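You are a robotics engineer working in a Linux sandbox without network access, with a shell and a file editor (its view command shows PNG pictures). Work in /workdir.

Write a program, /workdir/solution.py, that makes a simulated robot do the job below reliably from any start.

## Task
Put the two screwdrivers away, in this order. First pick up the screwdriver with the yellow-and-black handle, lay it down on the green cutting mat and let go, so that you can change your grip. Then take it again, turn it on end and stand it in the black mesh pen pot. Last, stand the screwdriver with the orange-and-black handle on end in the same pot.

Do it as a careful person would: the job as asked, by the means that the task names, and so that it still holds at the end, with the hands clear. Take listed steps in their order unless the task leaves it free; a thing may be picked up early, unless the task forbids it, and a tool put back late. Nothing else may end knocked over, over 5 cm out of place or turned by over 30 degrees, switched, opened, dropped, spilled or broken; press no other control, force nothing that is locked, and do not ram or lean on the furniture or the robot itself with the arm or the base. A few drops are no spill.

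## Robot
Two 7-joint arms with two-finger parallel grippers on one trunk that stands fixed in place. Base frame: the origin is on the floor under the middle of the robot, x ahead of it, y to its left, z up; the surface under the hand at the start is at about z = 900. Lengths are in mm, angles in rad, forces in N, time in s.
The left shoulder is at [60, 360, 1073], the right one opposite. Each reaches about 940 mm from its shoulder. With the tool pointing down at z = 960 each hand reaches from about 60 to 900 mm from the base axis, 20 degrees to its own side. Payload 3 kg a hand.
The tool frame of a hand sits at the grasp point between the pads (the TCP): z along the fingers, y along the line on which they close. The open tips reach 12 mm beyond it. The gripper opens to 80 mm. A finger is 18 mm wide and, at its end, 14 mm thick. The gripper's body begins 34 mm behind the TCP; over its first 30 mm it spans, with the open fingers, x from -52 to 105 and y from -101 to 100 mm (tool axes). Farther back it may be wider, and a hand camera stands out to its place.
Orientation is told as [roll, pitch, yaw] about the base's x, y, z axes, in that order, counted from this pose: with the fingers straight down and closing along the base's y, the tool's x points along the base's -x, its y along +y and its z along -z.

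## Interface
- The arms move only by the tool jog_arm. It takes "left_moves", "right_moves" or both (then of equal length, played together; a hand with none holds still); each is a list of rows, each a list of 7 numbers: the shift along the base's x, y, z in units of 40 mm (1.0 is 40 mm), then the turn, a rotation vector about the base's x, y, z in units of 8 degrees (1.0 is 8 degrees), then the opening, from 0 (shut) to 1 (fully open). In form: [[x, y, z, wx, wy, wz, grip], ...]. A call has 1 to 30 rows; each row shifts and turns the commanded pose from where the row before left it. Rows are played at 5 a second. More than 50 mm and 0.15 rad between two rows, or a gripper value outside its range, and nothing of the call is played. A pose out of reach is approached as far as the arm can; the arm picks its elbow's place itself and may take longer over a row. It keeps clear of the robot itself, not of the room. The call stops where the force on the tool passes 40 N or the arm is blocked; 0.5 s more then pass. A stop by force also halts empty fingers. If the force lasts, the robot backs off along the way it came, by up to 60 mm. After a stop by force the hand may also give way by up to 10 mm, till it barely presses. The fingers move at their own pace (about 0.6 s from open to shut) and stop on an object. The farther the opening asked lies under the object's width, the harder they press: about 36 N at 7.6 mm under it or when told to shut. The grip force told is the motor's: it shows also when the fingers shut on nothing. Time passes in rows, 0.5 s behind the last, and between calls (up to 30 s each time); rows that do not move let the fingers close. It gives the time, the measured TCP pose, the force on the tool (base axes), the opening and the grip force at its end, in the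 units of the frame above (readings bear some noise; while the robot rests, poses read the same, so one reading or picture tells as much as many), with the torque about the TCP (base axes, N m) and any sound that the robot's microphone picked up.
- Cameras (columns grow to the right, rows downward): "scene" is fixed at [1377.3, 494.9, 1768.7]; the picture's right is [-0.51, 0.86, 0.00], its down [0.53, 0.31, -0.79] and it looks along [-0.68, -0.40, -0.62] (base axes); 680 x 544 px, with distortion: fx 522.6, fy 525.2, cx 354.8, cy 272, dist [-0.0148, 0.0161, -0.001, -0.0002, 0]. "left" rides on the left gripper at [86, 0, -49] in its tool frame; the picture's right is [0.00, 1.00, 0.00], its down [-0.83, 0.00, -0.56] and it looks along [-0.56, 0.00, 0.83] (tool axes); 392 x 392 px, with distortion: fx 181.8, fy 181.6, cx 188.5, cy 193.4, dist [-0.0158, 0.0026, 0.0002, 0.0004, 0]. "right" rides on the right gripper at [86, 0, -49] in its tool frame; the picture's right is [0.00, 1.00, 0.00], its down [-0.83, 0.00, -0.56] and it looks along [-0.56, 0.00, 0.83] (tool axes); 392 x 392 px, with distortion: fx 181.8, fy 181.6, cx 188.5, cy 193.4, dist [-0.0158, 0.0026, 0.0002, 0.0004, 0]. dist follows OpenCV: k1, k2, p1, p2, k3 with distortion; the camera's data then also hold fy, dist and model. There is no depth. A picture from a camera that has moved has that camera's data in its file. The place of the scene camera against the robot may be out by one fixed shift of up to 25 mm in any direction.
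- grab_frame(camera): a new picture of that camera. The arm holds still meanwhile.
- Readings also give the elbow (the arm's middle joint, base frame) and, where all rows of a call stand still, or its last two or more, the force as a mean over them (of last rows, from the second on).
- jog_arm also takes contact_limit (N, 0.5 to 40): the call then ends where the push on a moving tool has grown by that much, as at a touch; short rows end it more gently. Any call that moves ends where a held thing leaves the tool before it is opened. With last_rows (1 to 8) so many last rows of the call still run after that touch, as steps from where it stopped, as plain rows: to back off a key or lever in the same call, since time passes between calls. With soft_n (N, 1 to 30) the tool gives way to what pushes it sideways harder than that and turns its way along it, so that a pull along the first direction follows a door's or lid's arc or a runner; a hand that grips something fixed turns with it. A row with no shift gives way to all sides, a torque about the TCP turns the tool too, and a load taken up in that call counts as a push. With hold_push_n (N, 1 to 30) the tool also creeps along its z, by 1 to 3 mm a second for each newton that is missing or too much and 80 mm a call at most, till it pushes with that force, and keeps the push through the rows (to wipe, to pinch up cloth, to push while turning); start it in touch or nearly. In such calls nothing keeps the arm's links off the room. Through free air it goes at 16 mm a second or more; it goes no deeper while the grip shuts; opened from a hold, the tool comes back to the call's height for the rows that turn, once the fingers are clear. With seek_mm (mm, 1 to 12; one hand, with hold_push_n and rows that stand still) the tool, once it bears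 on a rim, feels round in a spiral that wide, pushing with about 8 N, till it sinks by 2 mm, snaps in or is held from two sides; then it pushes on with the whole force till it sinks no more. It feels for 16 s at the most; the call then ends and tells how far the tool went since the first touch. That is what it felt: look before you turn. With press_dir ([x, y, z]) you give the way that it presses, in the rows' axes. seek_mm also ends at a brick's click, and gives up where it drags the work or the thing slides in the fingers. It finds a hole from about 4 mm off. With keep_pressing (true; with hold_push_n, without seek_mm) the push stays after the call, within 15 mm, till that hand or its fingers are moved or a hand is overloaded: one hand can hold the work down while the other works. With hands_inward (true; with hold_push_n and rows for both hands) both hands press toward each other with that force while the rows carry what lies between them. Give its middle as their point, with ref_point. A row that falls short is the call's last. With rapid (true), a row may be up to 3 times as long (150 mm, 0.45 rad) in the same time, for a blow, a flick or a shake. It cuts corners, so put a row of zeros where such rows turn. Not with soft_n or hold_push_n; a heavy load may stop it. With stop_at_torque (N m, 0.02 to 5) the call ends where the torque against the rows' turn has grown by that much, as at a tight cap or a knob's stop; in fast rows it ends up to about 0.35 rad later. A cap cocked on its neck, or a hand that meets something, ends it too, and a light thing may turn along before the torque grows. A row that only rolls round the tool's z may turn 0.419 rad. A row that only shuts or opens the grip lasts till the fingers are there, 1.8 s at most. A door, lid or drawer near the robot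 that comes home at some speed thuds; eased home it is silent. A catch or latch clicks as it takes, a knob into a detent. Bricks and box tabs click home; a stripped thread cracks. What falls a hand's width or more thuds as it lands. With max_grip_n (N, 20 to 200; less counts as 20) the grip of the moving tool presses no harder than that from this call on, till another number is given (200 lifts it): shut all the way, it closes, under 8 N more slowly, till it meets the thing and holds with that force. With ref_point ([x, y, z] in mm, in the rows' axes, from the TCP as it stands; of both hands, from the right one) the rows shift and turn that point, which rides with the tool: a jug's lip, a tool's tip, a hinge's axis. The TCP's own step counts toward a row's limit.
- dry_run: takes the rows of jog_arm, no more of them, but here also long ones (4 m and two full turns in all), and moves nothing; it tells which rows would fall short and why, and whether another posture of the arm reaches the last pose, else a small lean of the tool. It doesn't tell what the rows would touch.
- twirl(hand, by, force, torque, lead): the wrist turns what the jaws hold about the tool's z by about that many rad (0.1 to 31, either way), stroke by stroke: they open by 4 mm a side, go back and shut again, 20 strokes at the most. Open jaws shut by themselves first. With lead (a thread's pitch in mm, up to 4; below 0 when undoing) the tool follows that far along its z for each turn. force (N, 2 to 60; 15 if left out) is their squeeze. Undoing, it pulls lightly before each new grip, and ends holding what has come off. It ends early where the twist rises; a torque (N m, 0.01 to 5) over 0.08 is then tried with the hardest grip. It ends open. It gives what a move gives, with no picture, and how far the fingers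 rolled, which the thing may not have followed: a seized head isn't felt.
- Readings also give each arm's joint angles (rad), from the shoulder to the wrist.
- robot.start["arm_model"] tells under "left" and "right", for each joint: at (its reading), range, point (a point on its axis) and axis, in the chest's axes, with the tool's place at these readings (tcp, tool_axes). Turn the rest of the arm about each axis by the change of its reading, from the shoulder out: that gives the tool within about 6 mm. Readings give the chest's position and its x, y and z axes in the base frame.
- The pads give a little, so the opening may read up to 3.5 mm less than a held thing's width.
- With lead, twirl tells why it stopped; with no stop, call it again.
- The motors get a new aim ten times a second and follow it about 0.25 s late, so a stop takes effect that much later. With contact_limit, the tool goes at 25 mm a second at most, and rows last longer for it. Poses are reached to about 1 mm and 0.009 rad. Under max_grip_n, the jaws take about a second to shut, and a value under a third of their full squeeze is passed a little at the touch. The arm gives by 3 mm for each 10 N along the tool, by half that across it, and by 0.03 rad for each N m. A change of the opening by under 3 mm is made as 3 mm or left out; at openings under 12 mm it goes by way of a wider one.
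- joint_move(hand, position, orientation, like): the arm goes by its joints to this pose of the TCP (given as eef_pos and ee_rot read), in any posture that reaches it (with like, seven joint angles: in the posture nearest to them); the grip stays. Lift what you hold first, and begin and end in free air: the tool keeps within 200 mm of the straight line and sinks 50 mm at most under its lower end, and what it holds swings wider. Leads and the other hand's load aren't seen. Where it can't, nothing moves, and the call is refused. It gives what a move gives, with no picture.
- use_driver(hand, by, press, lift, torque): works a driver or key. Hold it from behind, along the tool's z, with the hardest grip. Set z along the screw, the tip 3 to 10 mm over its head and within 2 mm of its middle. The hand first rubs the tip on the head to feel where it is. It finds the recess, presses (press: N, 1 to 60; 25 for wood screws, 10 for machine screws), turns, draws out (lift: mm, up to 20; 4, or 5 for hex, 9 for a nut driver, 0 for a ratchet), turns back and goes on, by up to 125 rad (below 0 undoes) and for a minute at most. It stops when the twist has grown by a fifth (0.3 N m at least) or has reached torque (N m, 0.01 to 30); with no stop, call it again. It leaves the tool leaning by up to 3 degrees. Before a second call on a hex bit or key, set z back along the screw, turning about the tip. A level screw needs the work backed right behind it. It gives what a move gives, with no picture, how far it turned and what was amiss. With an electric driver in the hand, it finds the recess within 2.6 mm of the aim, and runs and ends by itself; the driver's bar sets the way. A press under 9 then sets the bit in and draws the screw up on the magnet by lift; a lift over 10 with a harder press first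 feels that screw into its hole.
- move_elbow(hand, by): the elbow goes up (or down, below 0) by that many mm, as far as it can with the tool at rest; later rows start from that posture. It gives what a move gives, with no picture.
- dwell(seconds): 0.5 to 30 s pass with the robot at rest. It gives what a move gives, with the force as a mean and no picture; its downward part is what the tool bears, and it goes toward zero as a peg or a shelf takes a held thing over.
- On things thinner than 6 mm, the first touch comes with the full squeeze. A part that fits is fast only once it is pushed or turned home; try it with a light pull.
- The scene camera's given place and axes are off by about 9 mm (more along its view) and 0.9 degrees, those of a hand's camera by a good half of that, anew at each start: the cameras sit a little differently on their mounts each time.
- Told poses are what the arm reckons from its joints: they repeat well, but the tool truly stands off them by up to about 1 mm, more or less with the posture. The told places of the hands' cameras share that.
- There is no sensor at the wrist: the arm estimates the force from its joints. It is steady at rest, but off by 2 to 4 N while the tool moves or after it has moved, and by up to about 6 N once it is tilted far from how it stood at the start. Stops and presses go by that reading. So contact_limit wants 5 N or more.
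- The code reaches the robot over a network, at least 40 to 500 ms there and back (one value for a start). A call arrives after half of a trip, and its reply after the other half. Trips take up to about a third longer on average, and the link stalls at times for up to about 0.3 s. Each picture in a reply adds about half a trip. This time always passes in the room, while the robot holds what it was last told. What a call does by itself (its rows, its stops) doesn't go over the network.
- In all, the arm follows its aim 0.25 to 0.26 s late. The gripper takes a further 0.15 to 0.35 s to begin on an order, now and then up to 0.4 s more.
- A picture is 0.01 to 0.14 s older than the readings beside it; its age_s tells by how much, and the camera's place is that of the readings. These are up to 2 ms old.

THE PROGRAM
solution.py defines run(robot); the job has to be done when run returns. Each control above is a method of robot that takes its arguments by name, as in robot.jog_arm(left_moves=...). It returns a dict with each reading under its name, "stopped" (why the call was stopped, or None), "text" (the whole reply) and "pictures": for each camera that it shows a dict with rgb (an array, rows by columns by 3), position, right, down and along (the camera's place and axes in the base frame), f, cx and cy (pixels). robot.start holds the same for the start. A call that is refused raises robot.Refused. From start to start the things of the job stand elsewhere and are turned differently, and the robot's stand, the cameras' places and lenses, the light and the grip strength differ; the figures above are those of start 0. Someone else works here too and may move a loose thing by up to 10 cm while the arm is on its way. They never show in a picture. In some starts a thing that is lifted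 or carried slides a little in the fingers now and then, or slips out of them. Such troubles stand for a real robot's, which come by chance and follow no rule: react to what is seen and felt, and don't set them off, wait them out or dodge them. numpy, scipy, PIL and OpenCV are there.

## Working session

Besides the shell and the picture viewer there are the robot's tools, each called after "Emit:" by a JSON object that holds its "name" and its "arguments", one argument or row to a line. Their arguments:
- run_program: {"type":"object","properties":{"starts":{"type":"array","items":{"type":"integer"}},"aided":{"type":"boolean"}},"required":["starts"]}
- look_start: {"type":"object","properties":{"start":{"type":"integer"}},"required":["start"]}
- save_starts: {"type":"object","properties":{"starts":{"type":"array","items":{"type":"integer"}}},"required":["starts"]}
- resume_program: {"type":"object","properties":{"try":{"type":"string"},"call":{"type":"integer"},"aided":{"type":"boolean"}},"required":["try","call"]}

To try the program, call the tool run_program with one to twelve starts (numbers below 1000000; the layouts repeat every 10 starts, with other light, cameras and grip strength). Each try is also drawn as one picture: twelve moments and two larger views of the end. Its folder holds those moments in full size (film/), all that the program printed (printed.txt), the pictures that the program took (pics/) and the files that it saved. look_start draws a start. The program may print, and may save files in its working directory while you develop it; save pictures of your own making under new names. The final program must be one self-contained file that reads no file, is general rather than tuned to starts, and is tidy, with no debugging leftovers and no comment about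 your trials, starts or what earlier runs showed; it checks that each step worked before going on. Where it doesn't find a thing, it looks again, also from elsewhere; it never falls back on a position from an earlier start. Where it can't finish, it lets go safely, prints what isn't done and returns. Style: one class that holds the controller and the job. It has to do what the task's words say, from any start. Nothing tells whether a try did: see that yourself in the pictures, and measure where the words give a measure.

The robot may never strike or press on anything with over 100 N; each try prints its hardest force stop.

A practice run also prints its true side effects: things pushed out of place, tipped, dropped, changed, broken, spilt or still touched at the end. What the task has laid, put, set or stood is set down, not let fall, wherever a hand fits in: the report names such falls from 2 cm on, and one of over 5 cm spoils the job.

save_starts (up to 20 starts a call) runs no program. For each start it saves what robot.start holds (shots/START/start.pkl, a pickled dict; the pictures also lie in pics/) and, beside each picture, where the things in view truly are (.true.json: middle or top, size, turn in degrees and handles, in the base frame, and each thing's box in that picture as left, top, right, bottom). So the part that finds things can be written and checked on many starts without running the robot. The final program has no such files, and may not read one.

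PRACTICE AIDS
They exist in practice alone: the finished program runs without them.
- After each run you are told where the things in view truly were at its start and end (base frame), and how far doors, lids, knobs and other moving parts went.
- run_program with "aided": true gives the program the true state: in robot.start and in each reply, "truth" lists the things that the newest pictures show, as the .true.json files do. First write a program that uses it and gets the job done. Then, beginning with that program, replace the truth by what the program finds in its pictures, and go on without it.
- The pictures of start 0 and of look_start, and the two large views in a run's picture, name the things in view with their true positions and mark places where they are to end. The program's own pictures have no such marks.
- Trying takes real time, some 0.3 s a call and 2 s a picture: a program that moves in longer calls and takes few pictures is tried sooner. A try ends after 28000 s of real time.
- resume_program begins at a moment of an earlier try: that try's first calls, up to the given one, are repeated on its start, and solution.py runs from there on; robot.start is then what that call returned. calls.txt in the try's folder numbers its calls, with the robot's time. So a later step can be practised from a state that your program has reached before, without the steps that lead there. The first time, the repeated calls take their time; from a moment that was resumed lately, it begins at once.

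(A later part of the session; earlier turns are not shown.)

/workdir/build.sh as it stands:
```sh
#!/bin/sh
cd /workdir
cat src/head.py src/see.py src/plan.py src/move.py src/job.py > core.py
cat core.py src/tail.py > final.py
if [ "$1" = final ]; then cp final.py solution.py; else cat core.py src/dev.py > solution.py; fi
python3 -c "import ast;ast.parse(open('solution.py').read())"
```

Emit:
{"name": "run_program", "arguments": {
  "starts": [3,5,18],
  "aided": true
}}

```text
start 3: the program ran to its end; ended at 362 s after 251 calls; force stops 0; side effects: none; picture: runs/013_start3/film.png
truly, at the start (base frame, mm): flat screwdriver middle [379.0, 337.0, 915.0], turned -113.0 degrees; cutting mat middle [848.0, 248.0, 901.0], turned -90.0 degrees; pen pot middle [472.0, 27.0, 949.0], turned 5.0 degrees; cross screwdriver middle [454.0, -306.0, 915.0], turned -121.0 degrees; printed meter cover middle [665.0, 373.0, 928.0], turned 2.0 degrees; brass check valve middle [705.0, 300.0, 925.0], turned 96.0 degrees; brass union nut middle [725.0, 418.0, 926.0], turned to -0.0 degrees (shut 0.0, open 360.0); flow meter middle [788.0, 266.0, 932.0], turned 62.0 degrees; white printed meter body middle [793.0, 344.0, 921.0], turned 44.0 degrees; flanged brass meter body middle [777.0, 418.0, 921.0], turned 45.0 degrees; white probe lead middle [694.0, 136.0, 905.0]; logger rocker switch middle [800.0, 484.0, 930.0], turned to -11.0 degrees (shut -11.0, open 11.0); pressure logger middle [771.0, 564.0, 937.0], turned -80.0 degrees; grey printed turbine body middle [731.0, 92.0, 921.0], turned 97.0 degrees; programmer lid middle [649.0, -350.0, 959.0], turned to -0.0 degrees (shut 0.0, open 105.0); display lens middle [628.0, 12.0, 904.0], turned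 145.0 degrees
truly, at the end (base frame, mm): flat screwdriver middle [455.0, 42.0, 1010.0], turned -173.0 degrees; cutting mat middle [848.0, 248.0, 901.0], turned -90.0 degrees; pen pot middle [472.0, 27.0, 949.0], turned 5.0 degrees; cross screwdriver middle [484.0, 14.0, 1005.0], turned 13.0 degrees; hand pump plunger middle [666.0, -510.0, 1022.0], slid to -0.0 (shut 0.0, open 35.0); red vent tap middle [622.0, -592.0, 953.0], turned to 90.0 degrees (shut 0.0, open 90.0); brass port plug middle [666.0, -584.0, 960.0], turned -90.0 degrees; air proof tester middle [630.0, -550.0, 942.0], turned -90.0 degrees; programmer lid middle [649.0, -350.0, 959.0], turned to -0.0 degrees (shut 0.0, open 105.0); board programmer middle [635.0, -350.0, 927.0], turned -90.0 degrees; printed meter cover middle [665.0, 373.0, 928.0], turned 2.0 degrees
truly, parts that move: brass union nut turns from 0 (shut) to 360 (open) degrees: -0 at the start, -0 to -0 on the way, -0 at the end; logger rocker switch turns from -11 (shut) to 11 (open) degrees: -11 at the start, -11 to -11 on the way, -11 at the end; programmer lid turns from 0 (shut) to 105 (open) degrees: -0 at the start, -0 to -0 on the way, -0 at the end; hand pump plunger slides from 0 (shut) to 35 (open) mm: -0 at the start, -0 to -0 on the way, -0 at the end; flash button slides from 0 (shut) to 2 (open) mm: -0 at the start, -0 to -0 on the way, -0 at the end; red vent tap turns from 0 (shut) to 90 (open) degrees: 90 at the start, 90 to 90 on the way, 90 at the end; ribbed union nut turns from 0 (shut) to 360 (open) degrees: 0 at the start, 0 to 0 on the way, 0 at the end
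Setback: the yellow screwdriver slipped out of the fingers.
Setback: the orange screwdriver slipped out of the fingers.
Setback: the orange screwdriver slipped out of the fingers.
Both screwdrivers stand in the pot.

start 5: the program ran to its end; ended at 330 s after 208 calls; force stops 0; side effects: none; picture: runs/013_start5/film.png
truly, at the start (base frame, mm): flat screwdriver middle [333.0, 316.0, 915.0], turned -65.0 degrees; cutting mat middle [848.0, 198.0, 901.0], turned -90.0 degrees; pen pot middle [475.0, -101.0, 949.0], turned -113.0 degrees; cross screwdriver middle [355.0, -312.0, 915.0], turned 109.0 degrees; printed meter cover middle [665.0, 323.0, 928.0], turned 2.0 degrees; brass check valve middle [705.0, 250.0, 925.0], turned 96.0 degrees; programmer lid middle [649.0, -400.0, 959.0], turned to -0.0 degrees (shut 0.0, open 105.0); brass union nut middle [725.0, 368.0, 926.0], turned to -0.0 degrees (shut 0.0, open 360.0); display lens middle [628.0, -38.0, 904.0], turned 145.0 degrees; board programmer middle [635.0, -400.0, 927.0], turned -90.0 degrees; flash button middle [577.0, -443.0, 943.0], slid to -0.0 (shut 0.0, open 2.0); four-pin plug middle [767.0, -99.0, 905.0], turned 20.0 degrees; circuit board middle [721.0, -25.0, 906.0], turned 0.0 degrees; flow meter middle [788.0, 216.0, 932.0], turned 62.0 degrees; white printed meter body middle [793.0, 294.0, 921.0], turned 44.0 degrees; flanged brass meter body middle [777.0, 368.0, 921.0], turned 45.0 degrees
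truly, at the end (base frame, mm): flat screwdriver middle [467.0, -84.0, 1010.0], turned 65.0 degrees; cutting mat middle [848.0, 198.0, 901.0], turned -90.0 degrees; pen pot middle [475.0, -101.0, 949.0], turned -113.0 degrees; cross screwdriver middle [485.0, -117.0, 1005.0], turned -47.0 degrees; hand pump plunger middle [666.0, -560.0, 1022.0], slid to -0.0 (shut 0.0, open 35.0); red vent tap middle [622.0, -642.0, 953.0], turned to 90.0 degrees (shut 0.0, open 90.0); programmer lid middle [649.0, -400.0, 959.0], turned to -0.0 degrees (shut 0.0, open 105.0); air proof tester middle [630.0, -600.0, 942.0], turned -90.0 degrees; brass port plug middle [666.0, -634.0, 960.0], turned -90.0 degrees; board programmer middle [635.0, -400.0, 927.0], turned -90.0 degrees
truly, parts that move: programmer lid turns from 0 (shut) to 105 (open) degrees: -0 at the start, -0 to -0 on the way, -0 at the end; brass union nut turns from 0 (shut) to 360 (open) degrees: -0 at the start, -0 to -0 on the way, -0 at the end; flash button slides from 0 (shut) to 2 (open) mm: -0 at the start, -0 to -0 on the way, -0 at the end; hand pump plunger slides from 0 (shut) to 35 (open) mm: -0 at the start, -0 to -0 on the way, -0 at the end; ribbed union nut turns from 0 (shut) to 360 (open) degrees: 0 at the start, 0 to 0 on the way, 0 at the end; red vent tap turns from 0 (shut) to 90 (open) degrees: 90 at the start, 90 to 90 on the way, 90 at the end; logger rocker switch turns from -11 (shut) to 11 (open) degrees: -11 at the start, -11 to -11 on the way, -11 at the end; spacers drawer slides from 0 (shut) to 105 (open) mm: 0 at the start, 0 to 0 on the way, 0 at the end
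Setback: the yellow screwdriver slipped out of the fingers.
Setback: the yellow screwdriver slipped out of the fingers.
Setback: the orange screwdriver slipped out of the fingers.
Both screwdrivers stand in the pot.

start 18: the program ran to its end; ended at 294 s after 155 calls; force stops 0; side effects: none; picture: runs/013_start18/film.png
truly, at the start (base frame, mm): flat screwdriver middle [302.0, 202.0, 915.0], turned 96.0 degrees; cutting mat middle [848.0, 148.0, 901.0], turned -90.0 degrees; pen pot middle [371.0, -73.0, 949.0], turned -94.0 degrees; cross screwdriver middle [403.0, -234.0, 915.0], turned 0.0 degrees; printed meter cover middle [665.0, 273.0, 928.0], turned 2.0 degrees; brass union nut middle [725.0, 318.0, 926.0], turned to -0.0 degrees (shut 0.0, open 360.0); brass check valve middle [705.0, 200.0, 925.0], turned 96.0 degrees; flanged brass meter body middle [777.0, 318.0, 921.0], turned 45.0 degrees; logger rocker switch middle [800.0, 384.0, 930.0], turned to -11.0 degrees (shut -11.0, open 11.0); white printed meter body middle [793.0, 244.0, 921.0], turned 44.0 degrees; pressure logger middle [771.0, 464.0, 937.0], turned -80.0 degrees; flow meter middle [788.0, 166.0, 932.0], turned 62.0 degrees; programmer lid middle [649.0, -450.0, 959.0], turned to -0.0 degrees (shut 0.0, open 105.0); flash button middle [577.0, -493.0, 943.0], slid to -0.0 (shut 0.0, open 2.0); display lens middle [628.0, -88.0, 904.0], turned 145.0 degrees; white probe lead middle [694.0, 36.0, 905.0]
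truly, at the end (base frame, mm): flat screwdriver middle [363.0, -56.0, 1010.0], turned 60.0 degrees; cutting mat middle [848.0, 148.0, 901.0], turned -90.0 degrees; pen pot middle [371.0, -73.0, 949.0], turned -94.0 degrees; cross screwdriver middle [384.0, -88.0, 1005.0], turned -63.0 degrees; flash button middle [577.0, -493.0, 943.0], slid to -0.0 (shut 0.0, open 2.0); hand pump plunger middle [666.0, -610.0, 1022.0], slid to -0.0 (shut 0.0, open 35.0); programmer lid middle [649.0, -450.0, 959.0], turned to -0.0 degrees (shut 0.0, open 105.0); board programmer middle [635.0, -450.0, 927.0], turned -90.0 degrees; red vent tap middle [622.0, -692.0, 953.0], turned to 90.0 degrees (shut 0.0, open 90.0); air proof tester middle [630.0, -650.0, 942.0], turned -90.0 degrees; failed resin print middle [577.0, 714.0, 917.0], turned -65.0 degrees; brass port plug middle [666.0, -684.0, 960.0], turned -90.0 degrees
truly, parts that move: brass union nut turns from 0 (shut) to 360 (open) degrees: -0 at the start, -0 to -0 on the way, -0 at the end; logger rocker switch turns from -11 (shut) to 11 (open) degrees: -11 at the start, -11 to -11 on the way, -11 at the end; programmer lid turns from 0 (shut) to 105 (open) degrees: -0 at the start, -0 to -0 on the way, -0 at the end; flash button slides from 0 (shut) to 2 (open) mm: -0 at the start, -0 to -0 on the way, -0 at the end; hand pump plunger slides from 0 (shut) to 35 (open) mm: -0 at the start, -0 to -0 on the way, -0 at the end; red vent tap turns from 0 (shut) to 90 (open) degrees: 90 at the start, 90 to 90 on the way, 90 at the end
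Both screwdrivers stand in the pot.
```

```bash
cd /workdir && ./build.sh final; for s in 3 5 18; do echo == $s; grep "INJECT\|RAISED\|^make_room\|^sink\|^turn_on\|^carry\|^stand_in\|^line_up\|left the tool" runs/013_start$s/log.txt | cut -c1-150; done
```

```text
== 3
  jog 35 left n3  t 50.2 at [364.3, 301.3, 965.3] w 0.0 g 18.8 F [1.3, -1.9, -3.5] q7 1.323 stopped in row 3 (left hand): the held thing left the tool
carry RAISED RuntimeError('the yellow screwdriver slipped out of the fingers')
lay_down RAISED RuntimeError('the yellow screwdriver slipped out of the fingers')
lay_on_mat RAISED RuntimeError('the yellow screwdriver slipped out of the fingers')
carry(left) -> None [0.2s]
carry(left) -> None [0.2s]
carry(left) -> None [0.2s]
turn_on_end(left) -> None [0.4s]
INJECT centre
line_up(left) -> None [0.3s]
sink(left) -> True [0.1s]
stand_in_pot(yellow) -> None [1.5s]
line_up(left) -> None [0.1s]
sink(left) -> True [0.1s]
make_room(left) -> None [0.5s]
INJECT pot
  jog 148 right n18  t 201.5 at [584.7, -126.0, 1109.2] w 0.0 g 16.6 F [-0.8, 0.4, -0.4] q7 0.904 stopped in row 12 (right hand): the held thing left 
turn_on_end RAISED RuntimeError('the orange screwdriver slipped out of the fingers')
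stand_in_pot RAISED RuntimeError('the orange screwdriver slipped out of the fingers')
carry(right) -> None [0.8s]
stand_in_pot(orange) -> None [2.4s]
  jog 200 right n5  t 280.0 at [625.1, -125.6, 965.4] w 0.0 g 17.6 F [-2.7, 0.9, -0.8] q7 1.328 stopped in row 5 (right hand): the held thing left the
turn_on_end RAISED RuntimeError('the orange screwdriver slipped out of the fingers')
stand_in_pot RAISED RuntimeError('the orange screwdriver slipped out of the fingers')
turn_on_end(right) -> None [0.4s]
line_up(right) -> None [0.2s]
sink(right) -> True [0.1s]
stand_in_pot(orange) -> None [1.8s]
== 5
  jog 38 left n17  t 66.0 at [549.6, 523.5, 965.6] w 0.0 g 15.6 F [0.7, 1.0, 1.3] q7 0.415 stopped in row 14 (left hand): the held thing left the tool
carry RAISED RuntimeError('the yellow screwdriver slipped out of the fingers')
lay_down RAISED RuntimeError('the yellow screwdriver slipped out of the fingers')
lay_on_mat RAISED RuntimeError('the yellow screwdriver slipped out of the fingers')
carry(left) -> None [0.2s]
  jog 55 left n12 6.0 t 88.8 at [572.3, 526.2, 946.5] w 0.0 g 15.6 F [0.0, 1.3, 1.0] q7 0.527 stopped in row 5 (left hand): the held thing left the to
lay_down RAISED RuntimeError('the yellow screwdriver slipped out of the fingers')
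lay_on_mat RAISED RuntimeError('the yellow screwdriver slipped out of the fingers')
carry(left) -> None [0.2s]
turn_on_end(left) -> None [0.4s]
INJECT centre
line_up(left) -> None [0.2s]
sink(left) -> True [0.1s]
stand_in_pot(yellow) -> None [1.5s]
line_up(left) -> None [0.1s]
sink(left) -> True [0.1s]
make_room(left) -> None [0.5s]
INJECT pot
  jog 147 right n19  t 231.5 at [342.9, -274.0, 1253.8] w 0.0 g 16.1 F [0.3, 2.0, -0.7] q7 1.229 stopped in row 18 (right hand): the held thing left t
turn_on_end RAISED RuntimeError('the orange screwdriver slipped out of the fingers')
stand_in_pot RAISED RuntimeError('the orange screwdriver slipped out of the fingers')
turn_on_end(right) -> None [1.2s]
line_up(right) -> None [0.3s]
sink(right) -> True [0.1s]
stand_in_pot(orange) -> None [3.3s]
== 18
carry(left) -> None [0.2s]
turn_on_end(left) -> None [0.4s]
INJECT centre
line_up(left) -> None [0.2s]
sink(left) -> True [0.1s]
stand_in_pot(yellow) -> None [1.4s]
line_up(left) -> None [0.1s]
sink(left) -> True [0.1s]
make_room(left) -> None [0.5s]
INJECT pot
turn_on_end(right) -> None [5.9s]
carry(right) -> None [0.2s]
line_up(right) -> None [0.2s]
sink(right) -> True [0.1s]
stand_in_pot(orange) -> None [7.4s]
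```

Emit:
{"name": "run_program", "arguments": {
  "starts": [100,101,102,103,104,105,106,107,108,109]
}}

```text
start 100: the program ran to its end; ended at 209 s after 113 calls; force stops 0; side effects: none; picture: runs/014_start100/film.png
truly, at the start (base frame, mm): flat screwdriver middle [475.0, 257.0, 915.0], turned -100.0 degrees; cutting mat middle [848.0, 198.0, 901.0], turned -90.0 degrees; pen pot middle [391.0, -111.0, 949.0], turned 29.0 degrees; cross screwdriver middle [431.0, -395.0, 915.0], turned -82.0 degrees; programmer lid middle [649.0, -400.0, 959.0], turned to -0.0 degrees (shut 0.0, open 105.0); flash button middle [577.0, -443.0, 943.0], slid to -0.0 (shut 0.0, open 2.0); board programmer middle [635.0, -400.0, 927.0], turned -90.0 degrees; hand pump plunger middle [666.0, -560.0, 1022.0], slid to -0.0 (shut 0.0, open 35.0); display lens middle [628.0, -38.0, 904.0], turned 145.0 degrees; printed meter cover middle [665.0, 323.0, 928.0], turned 2.0 degrees; brass check valve middle [705.0, 250.0, 925.0], turned 96.0 degrees
truly, at the end (base frame, mm): flat screwdriver middle [382.0, -93.0, 1010.0], turned 55.0 degrees; cutting mat middle [848.0, 198.0, 901.0], turned -90.0 degrees; pen pot middle [391.0, -111.0, 949.0], turned 29.0 degrees; cross screwdriver middle [400.0, -127.0, 1005.0], turned -65.0 degrees; hand pump plunger middle [666.0, -560.0, 1022.0], slid to -0.0 (shut 0.0, open 35.0); red vent tap middle [622.0, -642.0, 953.0], turned to 90.0 degrees (shut 0.0, open 90.0); programmer lid middle [649.0, -400.0, 959.0], turned to -0.0 degrees (shut 0.0, open 105.0); air proof tester middle [630.0, -600.0, 942.0], turned -90.0 degrees; brass port plug middle [666.0, -634.0, 960.0], turned -90.0 degrees;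 board programmer middle [635.0, -400.0, 927.0], turned -90.0 degrees
truly, parts that move: programmer lid turns from 0 (shut) to 105 (open) degrees: -0 at the start, -0 to -0 on the way, -0 at the end; flash button slides from 0 (shut) to 2 (open) mm: -0 at the start, -0 to -0 on the way, -0 at the end; hand pump plunger slides from 0 (shut) to 35 (open) mm: -0 at the start, -0 to -0 on the way, -0 at the end; red vent tap turns from 0 (shut) to 90 (open) degrees: 90 at the start, 90 to 90 on the way, 90 at the end; brass union nut turns from 0 (shut) to 360 (open) degrees: -0 at the start, -0 to -0 on the way, -0 at the end; logger rocker switch turns from -11 (shut) to 11 (open) degrees: -11 at the start, -11 to -11 on the way, -11 at the end; spacers drawer slides from 0 (shut) to 105 (open) mm: 0 at the start, 0 to 0 on the way, 0 at the end; spare drawer slides from 0 (shut) to 105 (open) mm: 0 at the start, 0 to 0 on the way, 0 at the end
Both screwdrivers stand in the pot.

start 101: the program ran to its end; ended at 403 s after 232 calls; force stops 0; side effects: none; picture: runs/014_start101/film.png
truly, at the start (base frame, mm): flat screwdriver middle [513.0, 292.0, 915.0], turned 87.0 degrees; cutting mat middle [898.0, 148.0, 901.0], turned -90.0 degrees; pen pot middle [365.0, 93.0, 949.0], turned -14.0 degrees; cross screwdriver middle [452.0, -112.0, 915.0], turned 100.0 degrees; display lens middle [678.0, -88.0, 904.0], turned 145.0 degrees; printed meter cover middle [715.0, 273.0, 928.0], turned 2.0 degrees
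truly, at the end (base frame, mm): flat screwdriver middle [354.0, 103.0, 1010.0], turned -119.0 degrees; cutting mat middle [898.0, 148.0, 901.0], turned -90.0 degrees; pen pot middle [365.0, 93.0, 949.0], turned -14.0 degrees; cross screwdriver middle [376.0, 74.0, 1005.0], turned -63.0 degrees; flash button middle [627.0, -493.0, 943.0], slid to -0.0 (shut 0.0, open 2.0); hand pump plunger middle [716.0, -610.0, 1022.0], slid to -0.0 (shut 0.0, open 35.0); programmer lid middle [700.0, -450.0, 959.0], turned to -0.0 degrees (shut 0.0, open 105.0)
truly, parts that move: flash button slides from 0 (shut) to 2 (open) mm: -0 at the start, -0 to -0 on the way, -0 at the end; hand pump plunger slides from 0 (shut) to 35 (open) mm: -0 at the start, -0 to -0 on the way, -0 at the end; programmer lid turns from 0 (shut) to 105 (open) degrees: -0 at the start, -0 to -0 on the way, -0 at the end; brass union nut turns from 0 (shut) to 360 (open) degrees: -0 at the start, -0 to -0 on the way, -0 at the end; logger rocker switch turns from -11 (shut) to 11 (open) degrees: -11 at the start, -11 to -11 on the way, -11 at the end; spacers drawer slides from 0 (shut) to 105 (open) mm: 0 at the start, 0 to 0 on the way, 0 at the end; spare drawer slides from 0 (shut) to 105 (open) mm: 0 at the start, 0 to 0 on the way, 0 at the end; back nuts drawer slides from 0 (shut) to 105 (open) mm: 0 at the start, 0 to 0 on the way, 0 at the end
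Setback: the yellow screwdriver slipped out of the fingers.
Setback: the yellow screwdriver slipped out of the fingers.
Setback: the yellow screwdriver slipped out of the fingers.
Setback: the yellow screwdriver slipped out of the fingers.
Setback: the yellow screwdriver slipped out of the fingers.
Both screwdrivers stand in the pot.

start 102: the program ran to its end; ended at 244 s after 126 calls; force stops 0; side effects: none; picture: runs/014_start102/film.png
truly, at the start (base frame, mm): flat screwdriver middle [400.0, 239.0, 915.0], turned 3.0 degrees; cutting mat middle [848.0, 298.0, 901.0], turned -90.0 degrees; pen pot middle [448.0, 80.0, 949.0], turned 42.0 degrees; cross screwdriver middle [286.0, -266.0, 915.0], turned 98.0 degrees; printed meter cover middle [665.0, 423.0, 928.0], turned 2.0 degrees; brass check valve middle [705.0, 350.0, 925.0], turned 96.0 degrees; brass union nut middle [725.0, 468.0, 926.0], turned to -0.0 degrees (shut 0.0, open 360.0); programmer lid middle [649.0, -300.0, 959.0], turned to -0.0 degrees (shut 0.0, open 105.0); flow meter middle [788.0, 316.0, 932.0], turned 62.0 degrees; white printed meter body middle [793.0, 394.0, 921.0], turned 44.0 degrees; flash button middle [577.0, -343.0, 943.0], slid to -0.0 (shut 0.0, open 2.0); board programmer middle [635.0, -300.0, 927.0], turned -90.0 degrees; white probe lead middle [694.0, 186.0, 905.0]; flanged brass meter body middle [777.0, 468.0, 921.0], turned 45.0 degrees; hand pump plunger middle [666.0, -460.0, 1022.0], slid to -0.0 (shut 0.0, open 35.0); grey printed turbine body middle [731.0, 142.0, 921.0], turned 97.0 degrees
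truly, at the end (base frame, mm): flat screwdriver middle [439.0, 96.0, 1010.0], turned 57.0 degrees; cutting mat middle [848.0, 298.0, 901.0], turned -90.0 degrees; pen pot middle [448.0, 80.0, 949.0], turned 42.0 degrees; cross screwdriver middle [460.0, 65.0, 1005.0], turned -63.0 degrees; hand pump plunger middle [666.0, -460.0, 1022.0], slid to -0.0 (shut 0.0, open 35.0); red vent tap middle [622.0, -542.0, 953.0], turned to 90.0 degrees (shut 0.0, open 90.0); flash button middle [577.0, -343.0, 943.0], slid to -0.0 (shut 0.0, open 2.0); brass port plug middle [666.0, -534.0, 960.0], turned -90.0 degrees; air proof tester middle [630.0, -500.0, 942.0], turned -90.0 degrees; printed meter cover middle [665.0, 423.0, 928.0], turned 2.0 degrees; programmer lid middle [649.0, -300.0, 959.0], turned to -0.0 degrees (shut 0.0, open 105.0)
truly, parts that move: brass union nut turns from 0 (shut) to 360 (open) degrees: -0 at the start, -0 to -0 on the way, -0 at the end; programmer lid turns from 0 (shut) to 105 (open) degrees: -0 at the start, -0 to -0 on the way, -0 at the end; flash button slides from 0 (shut) to 2 (open) mm: -0 at the start, -0 to -0 on the way, -0 at the end; hand pump plunger slides from 0 (shut) to 35 (open) mm: -0 at the start, -0 to -0 on the way, -0 at the end; red vent tap turns from 0 (shut) to 90 (open) degrees: 90 at the start, 90 to 90 on the way, 90 at the end; logger rocker switch turns from -11 (shut) to 11 (open) degrees: -11 at the start, -11 to -11 on the way, -11 at the end
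Both screwdrivers stand in the pot.

start 103: the program ran to its end; ended at 208 s after 123 calls; force stops 0; side effects: none; picture: runs/014_start103/film.png
truly, at the start (base frame, mm): flat screwdriver middle [379.0, 337.0, 915.0], turned -113.0 degrees; cutting mat middle [848.0, 248.0, 901.0], turned -90.0 degrees; pen pot middle [472.0, 27.0, 949.0], turned 5.0 degrees; cross screwdriver middle [454.0, -306.0, 915.0], turned -121.0 degrees; printed meter cover middle [665.0, 373.0, 928.0], turned 2.0 degrees; brass check valve middle [705.0, 300.0, 925.0], turned 96.0 degrees
truly, at the end (base frame, mm): flat screwdriver middle [462.0, 44.0, 1010.0], turned 68.0 degrees; cutting mat middle [848.0, 248.0, 901.0], turned -90.0 degrees; pen pot middle [472.0, 27.0, 949.0], turned 5.0 degrees; cross screwdriver middle [484.0, 12.0, 1005.0], turned -55.0 degrees; hand pump plunger middle [666.0, -510.0, 1022.0], slid to -0.0 (shut 0.0, open 35.0); flash button middle [577.0, -393.0, 943.0], slid to -0.0 (shut 0.0, open 2.0); red vent tap middle [622.0, -592.0, 953.0], turned to 90.0 degrees (shut 0.0, open 90.0); brass port plug middle [666.0, -584.0, 960.0], turned -90.0 degrees; air proof tester middle [630.0, -550.0, 942.0], turned -90.0 degrees; programmer lid middle [649.0, -350.0, 959.0], turned to -0.0 degrees (shut 0.0, open 105.0); board programmer middle [635.0, -350.0, 927.0], turned -90.0 degrees; printed meter cover middle [665.0, 373.0, 928.0], turned 2.0 degrees
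truly, parts that move: hand pump plunger slides from 0 (shut) to 35 (open) mm: -0 at the start, -0 to -0 on the way, -0 at the end; flash button slides from 0 (shut) to 2 (open) mm: -0 at the start, -0 to -0 on the way, -0 at the end; red vent tap turns from 0 (shut) to 90 (open) degrees: 90 at the start, 90 to 90 on the way, 90 at the end; programmer lid turns from 0 (shut) to 105 (open) degrees: -0 at the start, -0 to -0 on the way, -0 at the end; brass union nut turns from 0 (shut) to 360 (open) degrees: -0 at the start, -0 to -0 on the way, -0 at the end; logger rocker switch turns from -11 (shut) to 11 (open) degrees: -11 at the start, -11 to -11 on the way, -11 at the end; spacers drawer slides from 0 (shut) to 105 (open) mm: 0 at the start, 0 to 0 on the way, 0 at the end; spare drawer slides from 0 (shut) to 105 (open) mm: 0 at the start, 0 to 0 on the way, 0 at the end
Both screwdrivers stand in the pot.

start 104: the program ran to its end; ended at 254 s after 146 calls; force stops 0; side effects: none; picture: runs/014_start104/film.png
truly, at the start (base frame, mm): flat screwdriver middle [433.0, 226.0, 915.0], turned 83.0 degrees; cutting mat middle [798.0, 198.0, 901.0], turned -90.0 degrees; pen pot middle [355.0, -115.0, 949.0], turned 101.0 degrees; cross screwdriver middle [403.0, -346.0, 915.0], turned 65.0 degrees; brass check valve middle [655.0, 250.0, 925.0], turned 96.0 degrees; printed meter cover middle [615.0, 323.0, 928.0], turned 2.0 degrees; flow meter middle [738.0, 216.0, 932.0], turned 62.0 degrees; brass union nut middle [675.0, 368.0, 926.0], turned to -0.0 degrees (shut 0.0, open 360.0); white printed meter body middle [743.0, 294.0, 921.0], turned 44.0 degrees; white probe lead middle [644.0, 86.0, 905.0]; programmer lid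 middle [599.0, -400.0, 959.0], turned to -0.0 degrees (shut 0.0, open 105.0); grey printed turbine body middle [681.0, 42.0, 921.0], turned 97.0 degrees; flanged brass meter body middle [727.0, 368.0, 921.0], turned 45.0 degrees; grey sensor manifold middle [789.0, 127.0, 918.0], turned -2.0 degrees; brass pressure sensor middle [770.0, 102.0, 915.0], turned -2.0 degrees; logger rocker switch middle [750.0, 434.0, 930.0], turned to -11.0 degrees (shut -11.0, open 11.0)
truly, at the end (base frame, mm): flat screwdriver middle [346.0, -99.0, 1010.0], turned 61.0 degrees; cutting mat middle [798.0, 198.0, 901.0], turned -90.0 degrees; pen pot middle [355.0, -115.0, 949.0], turned 101.0 degrees; cross screwdriver middle [366.0, -135.0, 1006.0], turned -65.0 degrees; hand pump plunger middle [616.0, -560.0, 1022.0], slid to -0.0 (shut 0.0, open 35.0); flash button middle [527.0, -443.0, 943.0], slid to -0.0 (shut 0.0, open 2.0); programmer lid middle [599.0, -400.0, 959.0], turned to -0.0 degrees (shut 0.0, open 105.0); red vent tap middle [572.0, -642.0, 953.0], turned to 90.0 degrees (shut 0.0, open 90.0); brass port plug middle [616.0, -634.0, 960.0], turned -90.0 degrees; air proof tester middle [580.0, -600.0, 942.0], turned -90.0 degrees; board programmer middle [585.0, -400.0, 927.0], turned -90.0 degrees; printed meter cover middle [615.0, 323.0, 928.0], turned 2.0 degrees
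truly, parts that move: brass union nut turns from 0 (shut) to 360 (open) degrees: -0 at the start, -0 to -0 on the way, -0 at the end; programmer lid turns from 0 (shut) to 105 (open) degrees: -0 at the start, -0 to -0 on the way, -0 at the end; logger rocker switch turns from -11 (shut) to 11 (open) degrees: -11 at the start, -11 to -11 on the way, -11 at the end; hand pump plunger slides from 0 (shut) to 35 (open) mm: -0 at the start, -0 to -0 on the way, -0 at the end; flash button slides from 0 (shut) to 2 (open) mm: -0 at the start, -0 to -0 on the way, -0 at the end; red vent tap turns from 0 (shut) to 90 (open) degrees: 90 at the start, 90 to 90 on the way, 90 at the end; bench scale tare button slides from 0 (shut) to 2 (open) mm: -0 at the start, -0 to -0 on the way, -0 at the end
Both screwdrivers stand in the pot.

start 105: the program ran to its end; ended at 350 s after 228 calls; force stops 0; side effects: none; picture: runs/014_start105/film.png
truly, at the start (base frame, mm): flat screwdriver middle [333.0, 316.0, 915.0], turned -65.0 degrees; cutting mat middle [848.0, 198.0, 901.0], turned -90.0 degrees; pen pot middle [475.0, -101.0, 949.0], turned -113.0 degrees; cross screwdriver middle [355.0, -312.0, 915.0], turned 109.0 degrees; programmer lid middle [650.0, -400.0, 959.0], turned to -0.0 degrees (shut 0.0, open 105.0); printed meter cover middle [665.0, 323.0, 928.0], turned 2.0 degrees; brass check valve middle [705.0, 250.0, 925.0], turned 96.0 degrees; flash button middle [577.0, -443.0, 943.0], slid to -0.0 (shut 0.0, open 2.0); board programmer middle [635.0, -400.0, 927.0], turned -90.0 degrees; display lens middle [628.0, -38.0, 904.0], turned 145.0 degrees
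truly, at the end (base frame, mm): flat screwdriver middle [463.0, -90.0, 1010.0], turned -123.0 degrees; cutting mat middle [848.0, 198.0, 901.0], turned -90.0 degrees; pen pot middle [475.0, -101.0, 949.0], turned -113.0 degrees; cross screwdriver middle [487.0, -115.0, 1005.0], turned 10.0 degrees; hand pump plunger middle [666.0, -560.0, 1022.0], slid to -0.0 (shut 0.0, open 35.0); red vent tap middle [622.0, -642.0, 953.0], turned to 90.0 degrees (shut 0.0, open 90.0); programmer lid middle [650.0, -400.0, 959.0], turned to -0.0 degrees (shut 0.0, open 105.0); air proof tester middle [630.0, -600.0, 942.0], turned -90.0 degrees; brass port plug middle [666.0, -634.0, 960.0], turned -90.0 degrees; board programmer middle [635.0, -400.0, 927.0], turned -90.0 degrees
truly, parts that move: programmer lid turns from 0 (shut) to 105 (open) degrees: -0 at the start, -0 to -0 on the way, -0 at the end; flash button slides from 0 (shut) to 2 (open) mm: -0 at the start, -0 to -0 on the way, -0 at the end; hand pump plunger slides from 0 (shut) to 35 (open) mm: -0 at the start, -0 to -0 on the way, -0 at the end; red vent tap turns from 0 (shut) to 90 (open) degrees: 90 at the start, 90 to 90 on the way, 90 at the end; brass union nut turns from 0 (shut) to 360 (open) degrees: -0 at the start, -0 to -0 on the way, -0 at the end; meter power button slides from 0 (shut) to 1 (open) mm: -0 at the start, -0 to -0 on the way, -0 at the end; ribbed union nut turns from 0 (shut) to 360 (open) degrees: 0 at the start, 0 to 0 on the way, 0 at the end; logger rocker switch turns from -11 (shut) to 11 (open) degrees: -11 at the start, -11 to -11 on the way, -11 at the end
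Setback: the yellow screwdriver slipped out of the fingers.
Setback: the yellow screwdriver slipped out of the fingers.
Setback: the yellow screwdriver slipped out of the fingers.
Setback: the orange screwdriver slipped out of the fingers.
Both screwdrivers stand in the pot.

start 106: the program ran to its end; ended at 230 s after 152 calls; force stops 0; side effects: none; picture: runs/014_start106/film.png
truly, at the start (base frame, mm): flat screwdriver middle [531.0, 289.0, 915.0], turned -80.0 degrees; cutting mat middle [948.0, 198.0, 901.0], turned -90.0 degrees; pen pot middle [438.0, -86.0, 949.0], turned -29.0 degrees; cross screwdriver middle [432.0, -343.0, 915.0], turned -35.0 degrees; programmer lid middle [749.0, -400.0, 959.0], turned to -0.0 degrees (shut 0.0, open 105.0); printed meter cover middle [765.0, 323.0, 928.0], turned 2.0 degrees
truly, at the end (base frame, mm): flat screwdriver middle [424.0, -63.0, 1010.0], turned 113.0 degrees; cutting mat middle [948.0, 198.0, 901.0], turned -90.0 degrees; pen pot middle [437.0, -84.0, 949.0], turned -29.0 degrees; cross screwdriver middle [446.0, -104.0, 1006.0], turned -66.0 degrees
truly, parts that move: programmer lid turns from 0 (shut) to 105 (open) degrees: -0 at the start, -0 to -0 on the way, -0 at the end; brass union nut turns from 0 (shut) to 360 (open) degrees: -0 at the start, -0 to -0 on the way, -0 at the end; hand pump plunger slides from 0 (shut) to 35 (open) mm: -0 at the start, -0 to -0 on the way, -0 at the end; flash button slides from 0 (shut) to 2 (open) mm: -0 at the start, -0 to -0 on the way, -0 at the end; spacers drawer slides from 0 (shut) to 105 (open) mm: 0 at the start, 0 to 0 on the way, 0 at the end; spare drawer slides from 0 (shut) to 105 (open) mm: 0 at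 the start, 0 to 0 on the way, 0 at the end; back nuts drawer slides from 0 (shut) to 105 (open) mm: 0 at the start, 0 to 0 on the way, 0 at the end; green power button slides from 0 (shut) to 2 (open) mm: -0 at the start, -0 to -0 on the way, -0 at the end
Both screwdrivers stand in the pot.

start 107: the program ran to its end; ended at 255 s after 153 calls; force stops 0; side effects: none; picture: runs/014_start107/film.png
truly, at the start (base frame, mm): flat screwdriver middle [314.0, 171.0, 915.0], turned 58.0 degrees; cutting mat middle [848.0, 248.0, 901.0], turned -90.0 degrees; pen pot middle [424.0, -36.0, 949.0], turned -122.0 degrees; cross screwdriver middle [423.0, -399.0, 915.0], turned -168.0 degrees; programmer lid middle [649.0, -350.0, 959.0], turned to -0.0 degrees (shut 0.0, open 105.0); brass check valve middle [705.0, 300.0, 925.0], turned 96.0 degrees; printed meter cover middle [665.0, 373.0, 928.0], turned 2.0 degrees; flash button middle [577.0, -393.0, 943.0], slid to -0.0 (shut 0.0, open 2.0); white probe lead middle [694.0, 136.0, 905.0]; board programmer middle [635.0, -350.0, 927.0], turned -90.0 degrees; flow meter middle [788.0, 266.0, 932.0], turned 62.0 degrees; grey printed turbine body middle [731.0, 92.0, 921.0], turned 97.0 degrees; brass union nut middle [725.0, 418.0, 926.0], turned to -0.0 degrees (shut 0.0, open 360.0); hand pump plunger middle [666.0, -510.0, 1022.0], slid to -0.0 (shut 0.0, open 35.0); white printed meter body middle [793.0, 344.0, 921.0], turned 44.0 degrees; display lens middle [628.0, 12.0, 904.0], turned 145.0 degrees
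truly, at the end (base frame, mm): flat screwdriver middle [415.0, -18.0, 1010.0], turned 77.0 degrees; cutting mat middle [848.0, 248.0, 901.0], turned -90.0 degrees; pen pot middle [424.0, -36.0, 949.0], turned -122.0 degrees; cross screwdriver middle [435.0, -53.0, 1005.0], turned -64.0 degrees; hand pump plunger middle [666.0, -510.0, 1022.0], slid to -0.0 (shut 0.0, open 35.0); flash button middle [577.0, -393.0, 943.0], slid to -0.0 (shut 0.0, open 2.0); red vent tap middle [622.0, -592.0, 953.0], turned to 90.0 degrees (shut 0.0, open 90.0); brass port plug middle [666.0, -584.0, 960.0], turned -90.0 degrees; air proof tester middle [630.0, -550.0, 942.0], turned -90.0 degrees; programmer lid middle [649.0, -350.0, 959.0], turned to -0.0 degrees (shut 0.0, open 105.0); board programmer middle [635.0, -350.0, 927.0], turned -90.0 degrees; printed meter cover middle [665.0, 373.0, 928.0], turned 2.0 degrees
truly, parts that move: programmer lid turns from 0 (shut) to 105 (open) degrees: -0 at the start, -0 to -0 on the way, -0 at the end; flash button slides from 0 (shut) to 2 (open) mm: -0 at the start, -0 to -0 on the way, -0 at the end; brass union nut turns from 0 (shut) to 360 (open) degrees: -0 at the start, -0 to -0 on the way, -0 at the end; hand pump plunger slides from 0 (shut) to 35 (open) mm: -0 at the start, -0 to -0 on the way, -0 at the end; red vent tap turns from 0 (shut) to 90 (open) degrees: 90 at the start, 90 to 90 on the way, 90 at the end; logger rocker switch turns from -11 (shut) to 11 (open) degrees: -11 at the start, -11 to -11 on the way, -11 at the end; back nuts drawer slides from 0 (shut) to 105 (open) mm: 0 at the start, 0 to 0 on the way, 0 at the end; spacers drawer slides from 0 (shut) to 105 (open) mm: 0 at the start, 0 to 0 on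 the way, 0 at the end
Both screwdrivers stand in the pot.

start 108: the program ran to its end; ended at 184 s after 112 calls; force stops 0; side effects: none; picture: runs/014_start108/film.png
truly, at the start (base frame, mm): flat screwdriver middle [302.0, 202.0, 915.0], turned 96.0 degrees; cutting mat middle [848.0, 148.0, 901.0], turned -90.0 degrees; pen pot middle [371.0, -73.0, 949.0], turned -94.0 degrees; cross screwdriver middle [403.0, -234.0, 915.0], turned 0.0 degrees; printed meter cover middle [665.0, 273.0, 928.0], turned 2.0 degrees; brass check valve middle [705.0, 200.0, 925.0], turned 96.0 degrees; brass union nut middle [725.0, 318.0, 926.0], turned to -0.0 degrees (shut 0.0, open 360.0); display lens middle [628.0, -88.0, 904.0], turned 145.0 degrees; flow meter middle [788.0, 166.0, 932.0], turned 62.0 degrees; white probe lead middle [694.0, 36.0, 905.0]; programmer lid middle [649.0, -450.0, 959.0], turned to -0.0 degrees (shut 0.0, open 105.0); white printed meter body middle [793.0, 244.0, 921.0], turned 44.0 degrees; flanged brass meter body middle [777.0, 318.0, 921.0], turned 45.0 degrees; grey printed turbine body middle [731.0, -8.0, 921.0], turned 97.0 degrees; circuit board middle [721.0, -75.0, 906.0], turned 0.0 degrees; four-pin plug middle [767.0, -149.0, 905.0], turned 20.0 degrees
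truly, at the end (base frame, mm): flat screwdriver middle [357.0, -54.0, 1010.0], turned 107.0 degrees; cutting mat middle [848.0, 148.0, 901.0], turned -90.0 degrees; pen pot middle [371.0, -73.0, 949.0], turned -94.0 degrees; cross screwdriver middle [383.0, -89.0, 1005.0], turned -63.0 degrees; hand pump plunger middle [666.0, -610.0, 1022.0], slid to -0.0 (shut 0.0, open 35.0); programmer lid middle [649.0, -450.0, 959.0], turned to -0.0 degrees (shut 0.0, open 105.0); board programmer middle [635.0, -450.0, 927.0], turned -90.0 degrees; red vent tap middle [622.0, -692.0, 953.0], turned to 90.0 degrees (shut 0.0, open 90.0); air proof tester middle [630.0, -650.0, 942.0], turned -90.0 degrees; failed resin print middle [577.0, 714.0, 917.0], turned -65.0 degrees; brass port plug middle [666.0, -684.0, 960.0], turned -90.0 degrees
truly, parts that move: brass union nut turns from 0 (shut) to 360 (open) degrees: -0 at the start, -0 to -0 on the way, -0 at the end; programmer lid turns from 0 (shut) to 105 (open) degrees: -0 at the start, -0 to -0 on the way, -0 at the end; flash button slides from 0 (shut) to 2 (open) mm: -0 at the start, -0 to -0 on the way, -0 at the end; hand pump plunger slides from 0 (shut) to 35 (open) mm: -0 at the start, -0 to -0 on the way, -0 at the end; red vent tap turns from 0 (shut) to 90 (open) degrees: 90 at the start, 90 to 90 on the way, 90 at the end; logger rocker switch turns from -11 (shut) to 11 (open) degrees: -11 at the start, -11 to -11 on the way, -11 at the end; meter power button slides from 0 (shut) to 1 (open) mm: -0 at the start, -0 to -0 on the way, -0 at the end; spacers drawer slides from 0 (shut) to 105 (open) mm: 0 at the start, 0 to 0 on the way, 0 at the end
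Both screwdrivers stand in the pot.

start 109: the program ran to its end; ended at 230 s after 136 calls; force stops 0; side effects: none; picture: runs/014_start109/film.png
truly, at the start (base frame, mm): flat screwdriver middle [437.0, 129.0, 915.0], turned -77.0 degrees; cutting mat middle [848.0, 198.0, 901.0], turned -90.0 degrees; pen pot middle [468.0, -93.0, 949.0], turned -87.0 degrees; cross screwdriver middle [419.0, -328.0, 915.0], turned 168.0 degrees; programmer lid middle [650.0, -400.0, 959.0], turned to -0.0 degrees (shut 0.0, open 105.0); flash button middle [577.0, -443.0, 943.0], slid to -0.0 (shut 0.0, open 2.0); board programmer middle [635.0, -400.0, 927.0], turned -90.0 degrees; hand pump plunger middle [666.0, -560.0, 1022.0], slid to -0.0 (shut 0.0, open 35.0); brass check valve middle [705.0, 250.0, 925.0], turned 96.0 degrees; printed meter cover middle [665.0, 323.0, 928.0], turned 2.0 degrees; display lens middle [628.0, -38.0, 904.0], turned 145.0 degrees; white probe lead middle [694.0, 86.0, 905.0]; four-pin plug middle [767.0, -98.0, 905.0], turned 20.0 degrees
truly, at the end (base frame, mm): flat screwdriver middle [461.0, -76.0, 1010.0], turned 58.0 degrees; cutting mat middle [848.0, 198.0, 901.0], turned -90.0 degrees; pen pot middle [468.0, -93.0, 949.0], turned -86.0 degrees; cross screwdriver middle [479.0, -115.0, 1006.0], turned -67.0 degrees; hand pump plunger middle [666.0, -560.0, 1022.0], slid to -0.0 (shut 0.0, open 35.0); red vent tap middle [622.0, -642.0, 953.0], turned to 90.0 degrees (shut 0.0, open 90.0); programmer lid middle [650.0, -400.0, 959.0], turned to -0.0 degrees (shut 0.0, open 105.0); air proof tester middle [630.0, -600.0, 942.0], turned -90.0 degrees; brass port plug middle [666.0, -634.0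, 960.0], turned -90.0 degrees; board programmer middle [635.0, -400.0, 927.0], turned -90.0 degrees
truly, parts that move: programmer lid turns from 0 (shut) to 105 (open) degrees: -0 at the start, -0 to -0 on the way, -0 at the end; flash button slides from 0 (shut) to 2 (open) mm: -0 at the start, -0 to -0 on the way, -0 at the end; hand pump plunger slides from 0 (shut) to 35 (open) mm: -0 at the start, -0 to -0 on the way, -0 at the end; red vent tap turns from 0 (shut) to 90 (open) degrees: 90 at the start, 90 to 90 on the way, 90 at the end; brass union nut turns from 0 (shut) to 360 (open) degrees: -0 at the start, -0 to -0 on the way, -0 at the end; logger rocker switch turns from -11 (shut) to 11 (open) degrees: -11 at the start, -11 to -11 on the way, -11 at the end; meter power button slides from 0 (shut) to 1 (open) mm: -0 at the start, -0 to -0 on the way, -0 at the end
Both screwdrivers stand in the pot.
```

View /workdir/runs/014_start101/film.png

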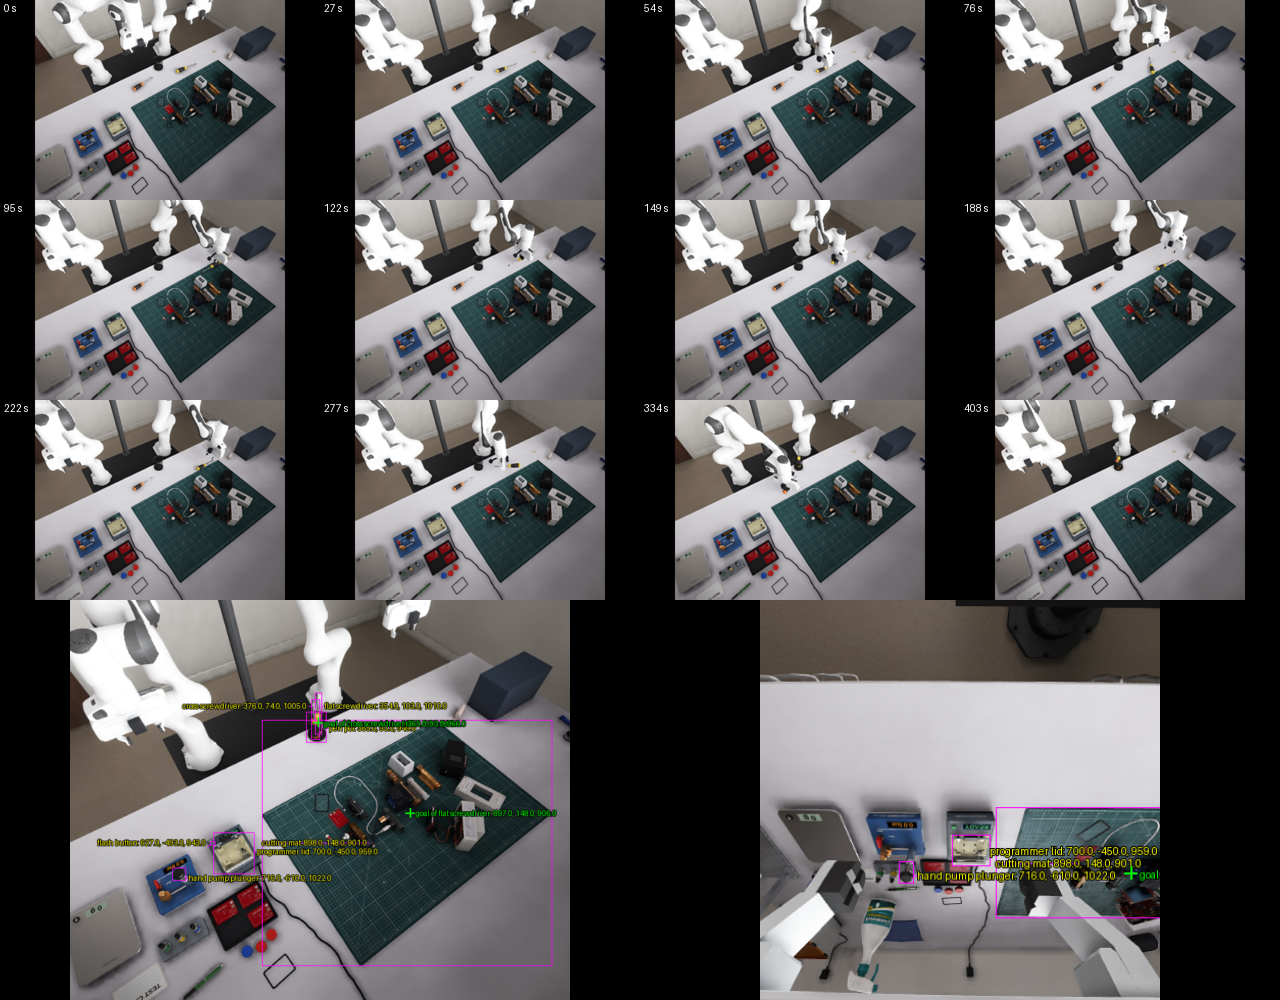

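```bash
cd /workdir && ls runs/014_start101 runs/014_start101/film; head -c 1500 runs/014_start101/calls.txt; echo; grep -n -i "left the\|stopped" runs/014_start101/calls.txt | cut -c1-200 | head -20
```

```text
runs/014_start101:
calls.txt
film
film.png
pics
printed.txt
solution.py

runs/014_start101/film:
00_0s.png
01_27s.png
02_54s.png
03_76s.png
04_95s.png
05_122s.png
06_149s.png
07_188s.png
08_222s.png
09_277s.png
10_334s.png
11_403s.png
1 2.9 s jog_arm
2 4.7 s jog_arm
3 4.9 s grab_frame
4 7.3 s jog_arm
5 9.4 s jog_arm
6 9.7 s grab_frame
7 10.2 s dry_run
8 13.4 s jog_arm
9 13.6 s grab_frame
10 14.3 s dry_run
11 18.5 s jog_arm
12 18.8 s grab_frame
13 21.6 s jog_arm
14 21.9 s grab_frame
15 27.2 s jog_arm
16 27.5 s dry_run
17 30.7 s jog_arm
18 31.0 s grab_frame
19 31.7 s dry_run
20 35.9 s jog_arm
21 36.2 s grab_frame
22 39.0 s jog_arm
23 39.3 s grab_frame
24 47.4 s jog_arm
25 49.0 s jog_arm
26 49.3 s grab_frame
27 50.1 s dry_run
28 52.1 s jog_arm
29 52.4 s grab_frame
30 53.5 s jog_arm
31 57.5 s jog_arm
32 57.7 s grab_frame
33 59.8 s jog_arm
34 60.2 s dry_run
35 60.7 s dry_run
36 62.1 s jog_arm
37 65.0 s jog_arm
38 66.6 s jog_arm
39 68.0 s jog_arm
40 70.4 s jog_arm
41 72.4 s jog_arm
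42 72.6 s grab_frame
43 74.6 s jog_arm
44 74.9 s grab_frame
45 75.8 s dry_run
46 77.8 s jog_arm
47 78.0 s grab_frame
48 79.2 s jog_arm
49 83.2 s jog_arm
50 84.2 s jog_arm
51 84.5 s grab_frame
52 86.5 s jog_arm
53 86.9 s dry_run
54 87.5 s dry_run
55 88.9 s jog_arm
56 93.4 s jog_arm
57 95.2 s dwell
58 96.8 s jog_arm
59 98.2 s jog_arm
60 102.3 s jog_arm
61 106.5 s jog_arm
62 106.7 s grab_frame
63 107.5 s dry_run
64 109.5 s jog_arm
65 109.8 s grab_frame
66 111.7 s jog_arm
67 115.7 s jog_arm
68 116.0 s grab_frame
69 118.2 s jog_arm
70 118.6 s dry_run
71 119.1 s dry_run
72 120.5 s jog_arm
73 122.5 s jog_arm
74 127.9 s jog_arm
75 129.7 s dwell
76 131.4 s jog_arm
77 132.8 s jog_arm
78 135.9 s jog_arm
79 138.9 s jog_arm
80 139.1 s grab_frame
8
```

```bash
cd /workdir && ls runs/014_start101/pics | head -8; cat runs/014_start101/pics/$(ls runs/014_start101/pics | grep json | sed -n 5p) | head -c 900
```

```text
000_left.json
000_left.png
000_right.json
000_right.png
000_scene.json
000_scene.png
003_left.json
003_left.png
{"position": [470.2, -300.2, 1329.5], "right": [-0.0038, 1.0, 0.002], "down": [1.0, 0.0038, 0.0032], "along": [0.0032, 0.002, -1.0], "f": 181.8, "cx": 188.5, "cy": 193.4, "fy": 181.6, "dist": [-0.0158, 0.0026, 0.0002, 0.0004, 0], "model": "radial", "age_s": 0.091}
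```

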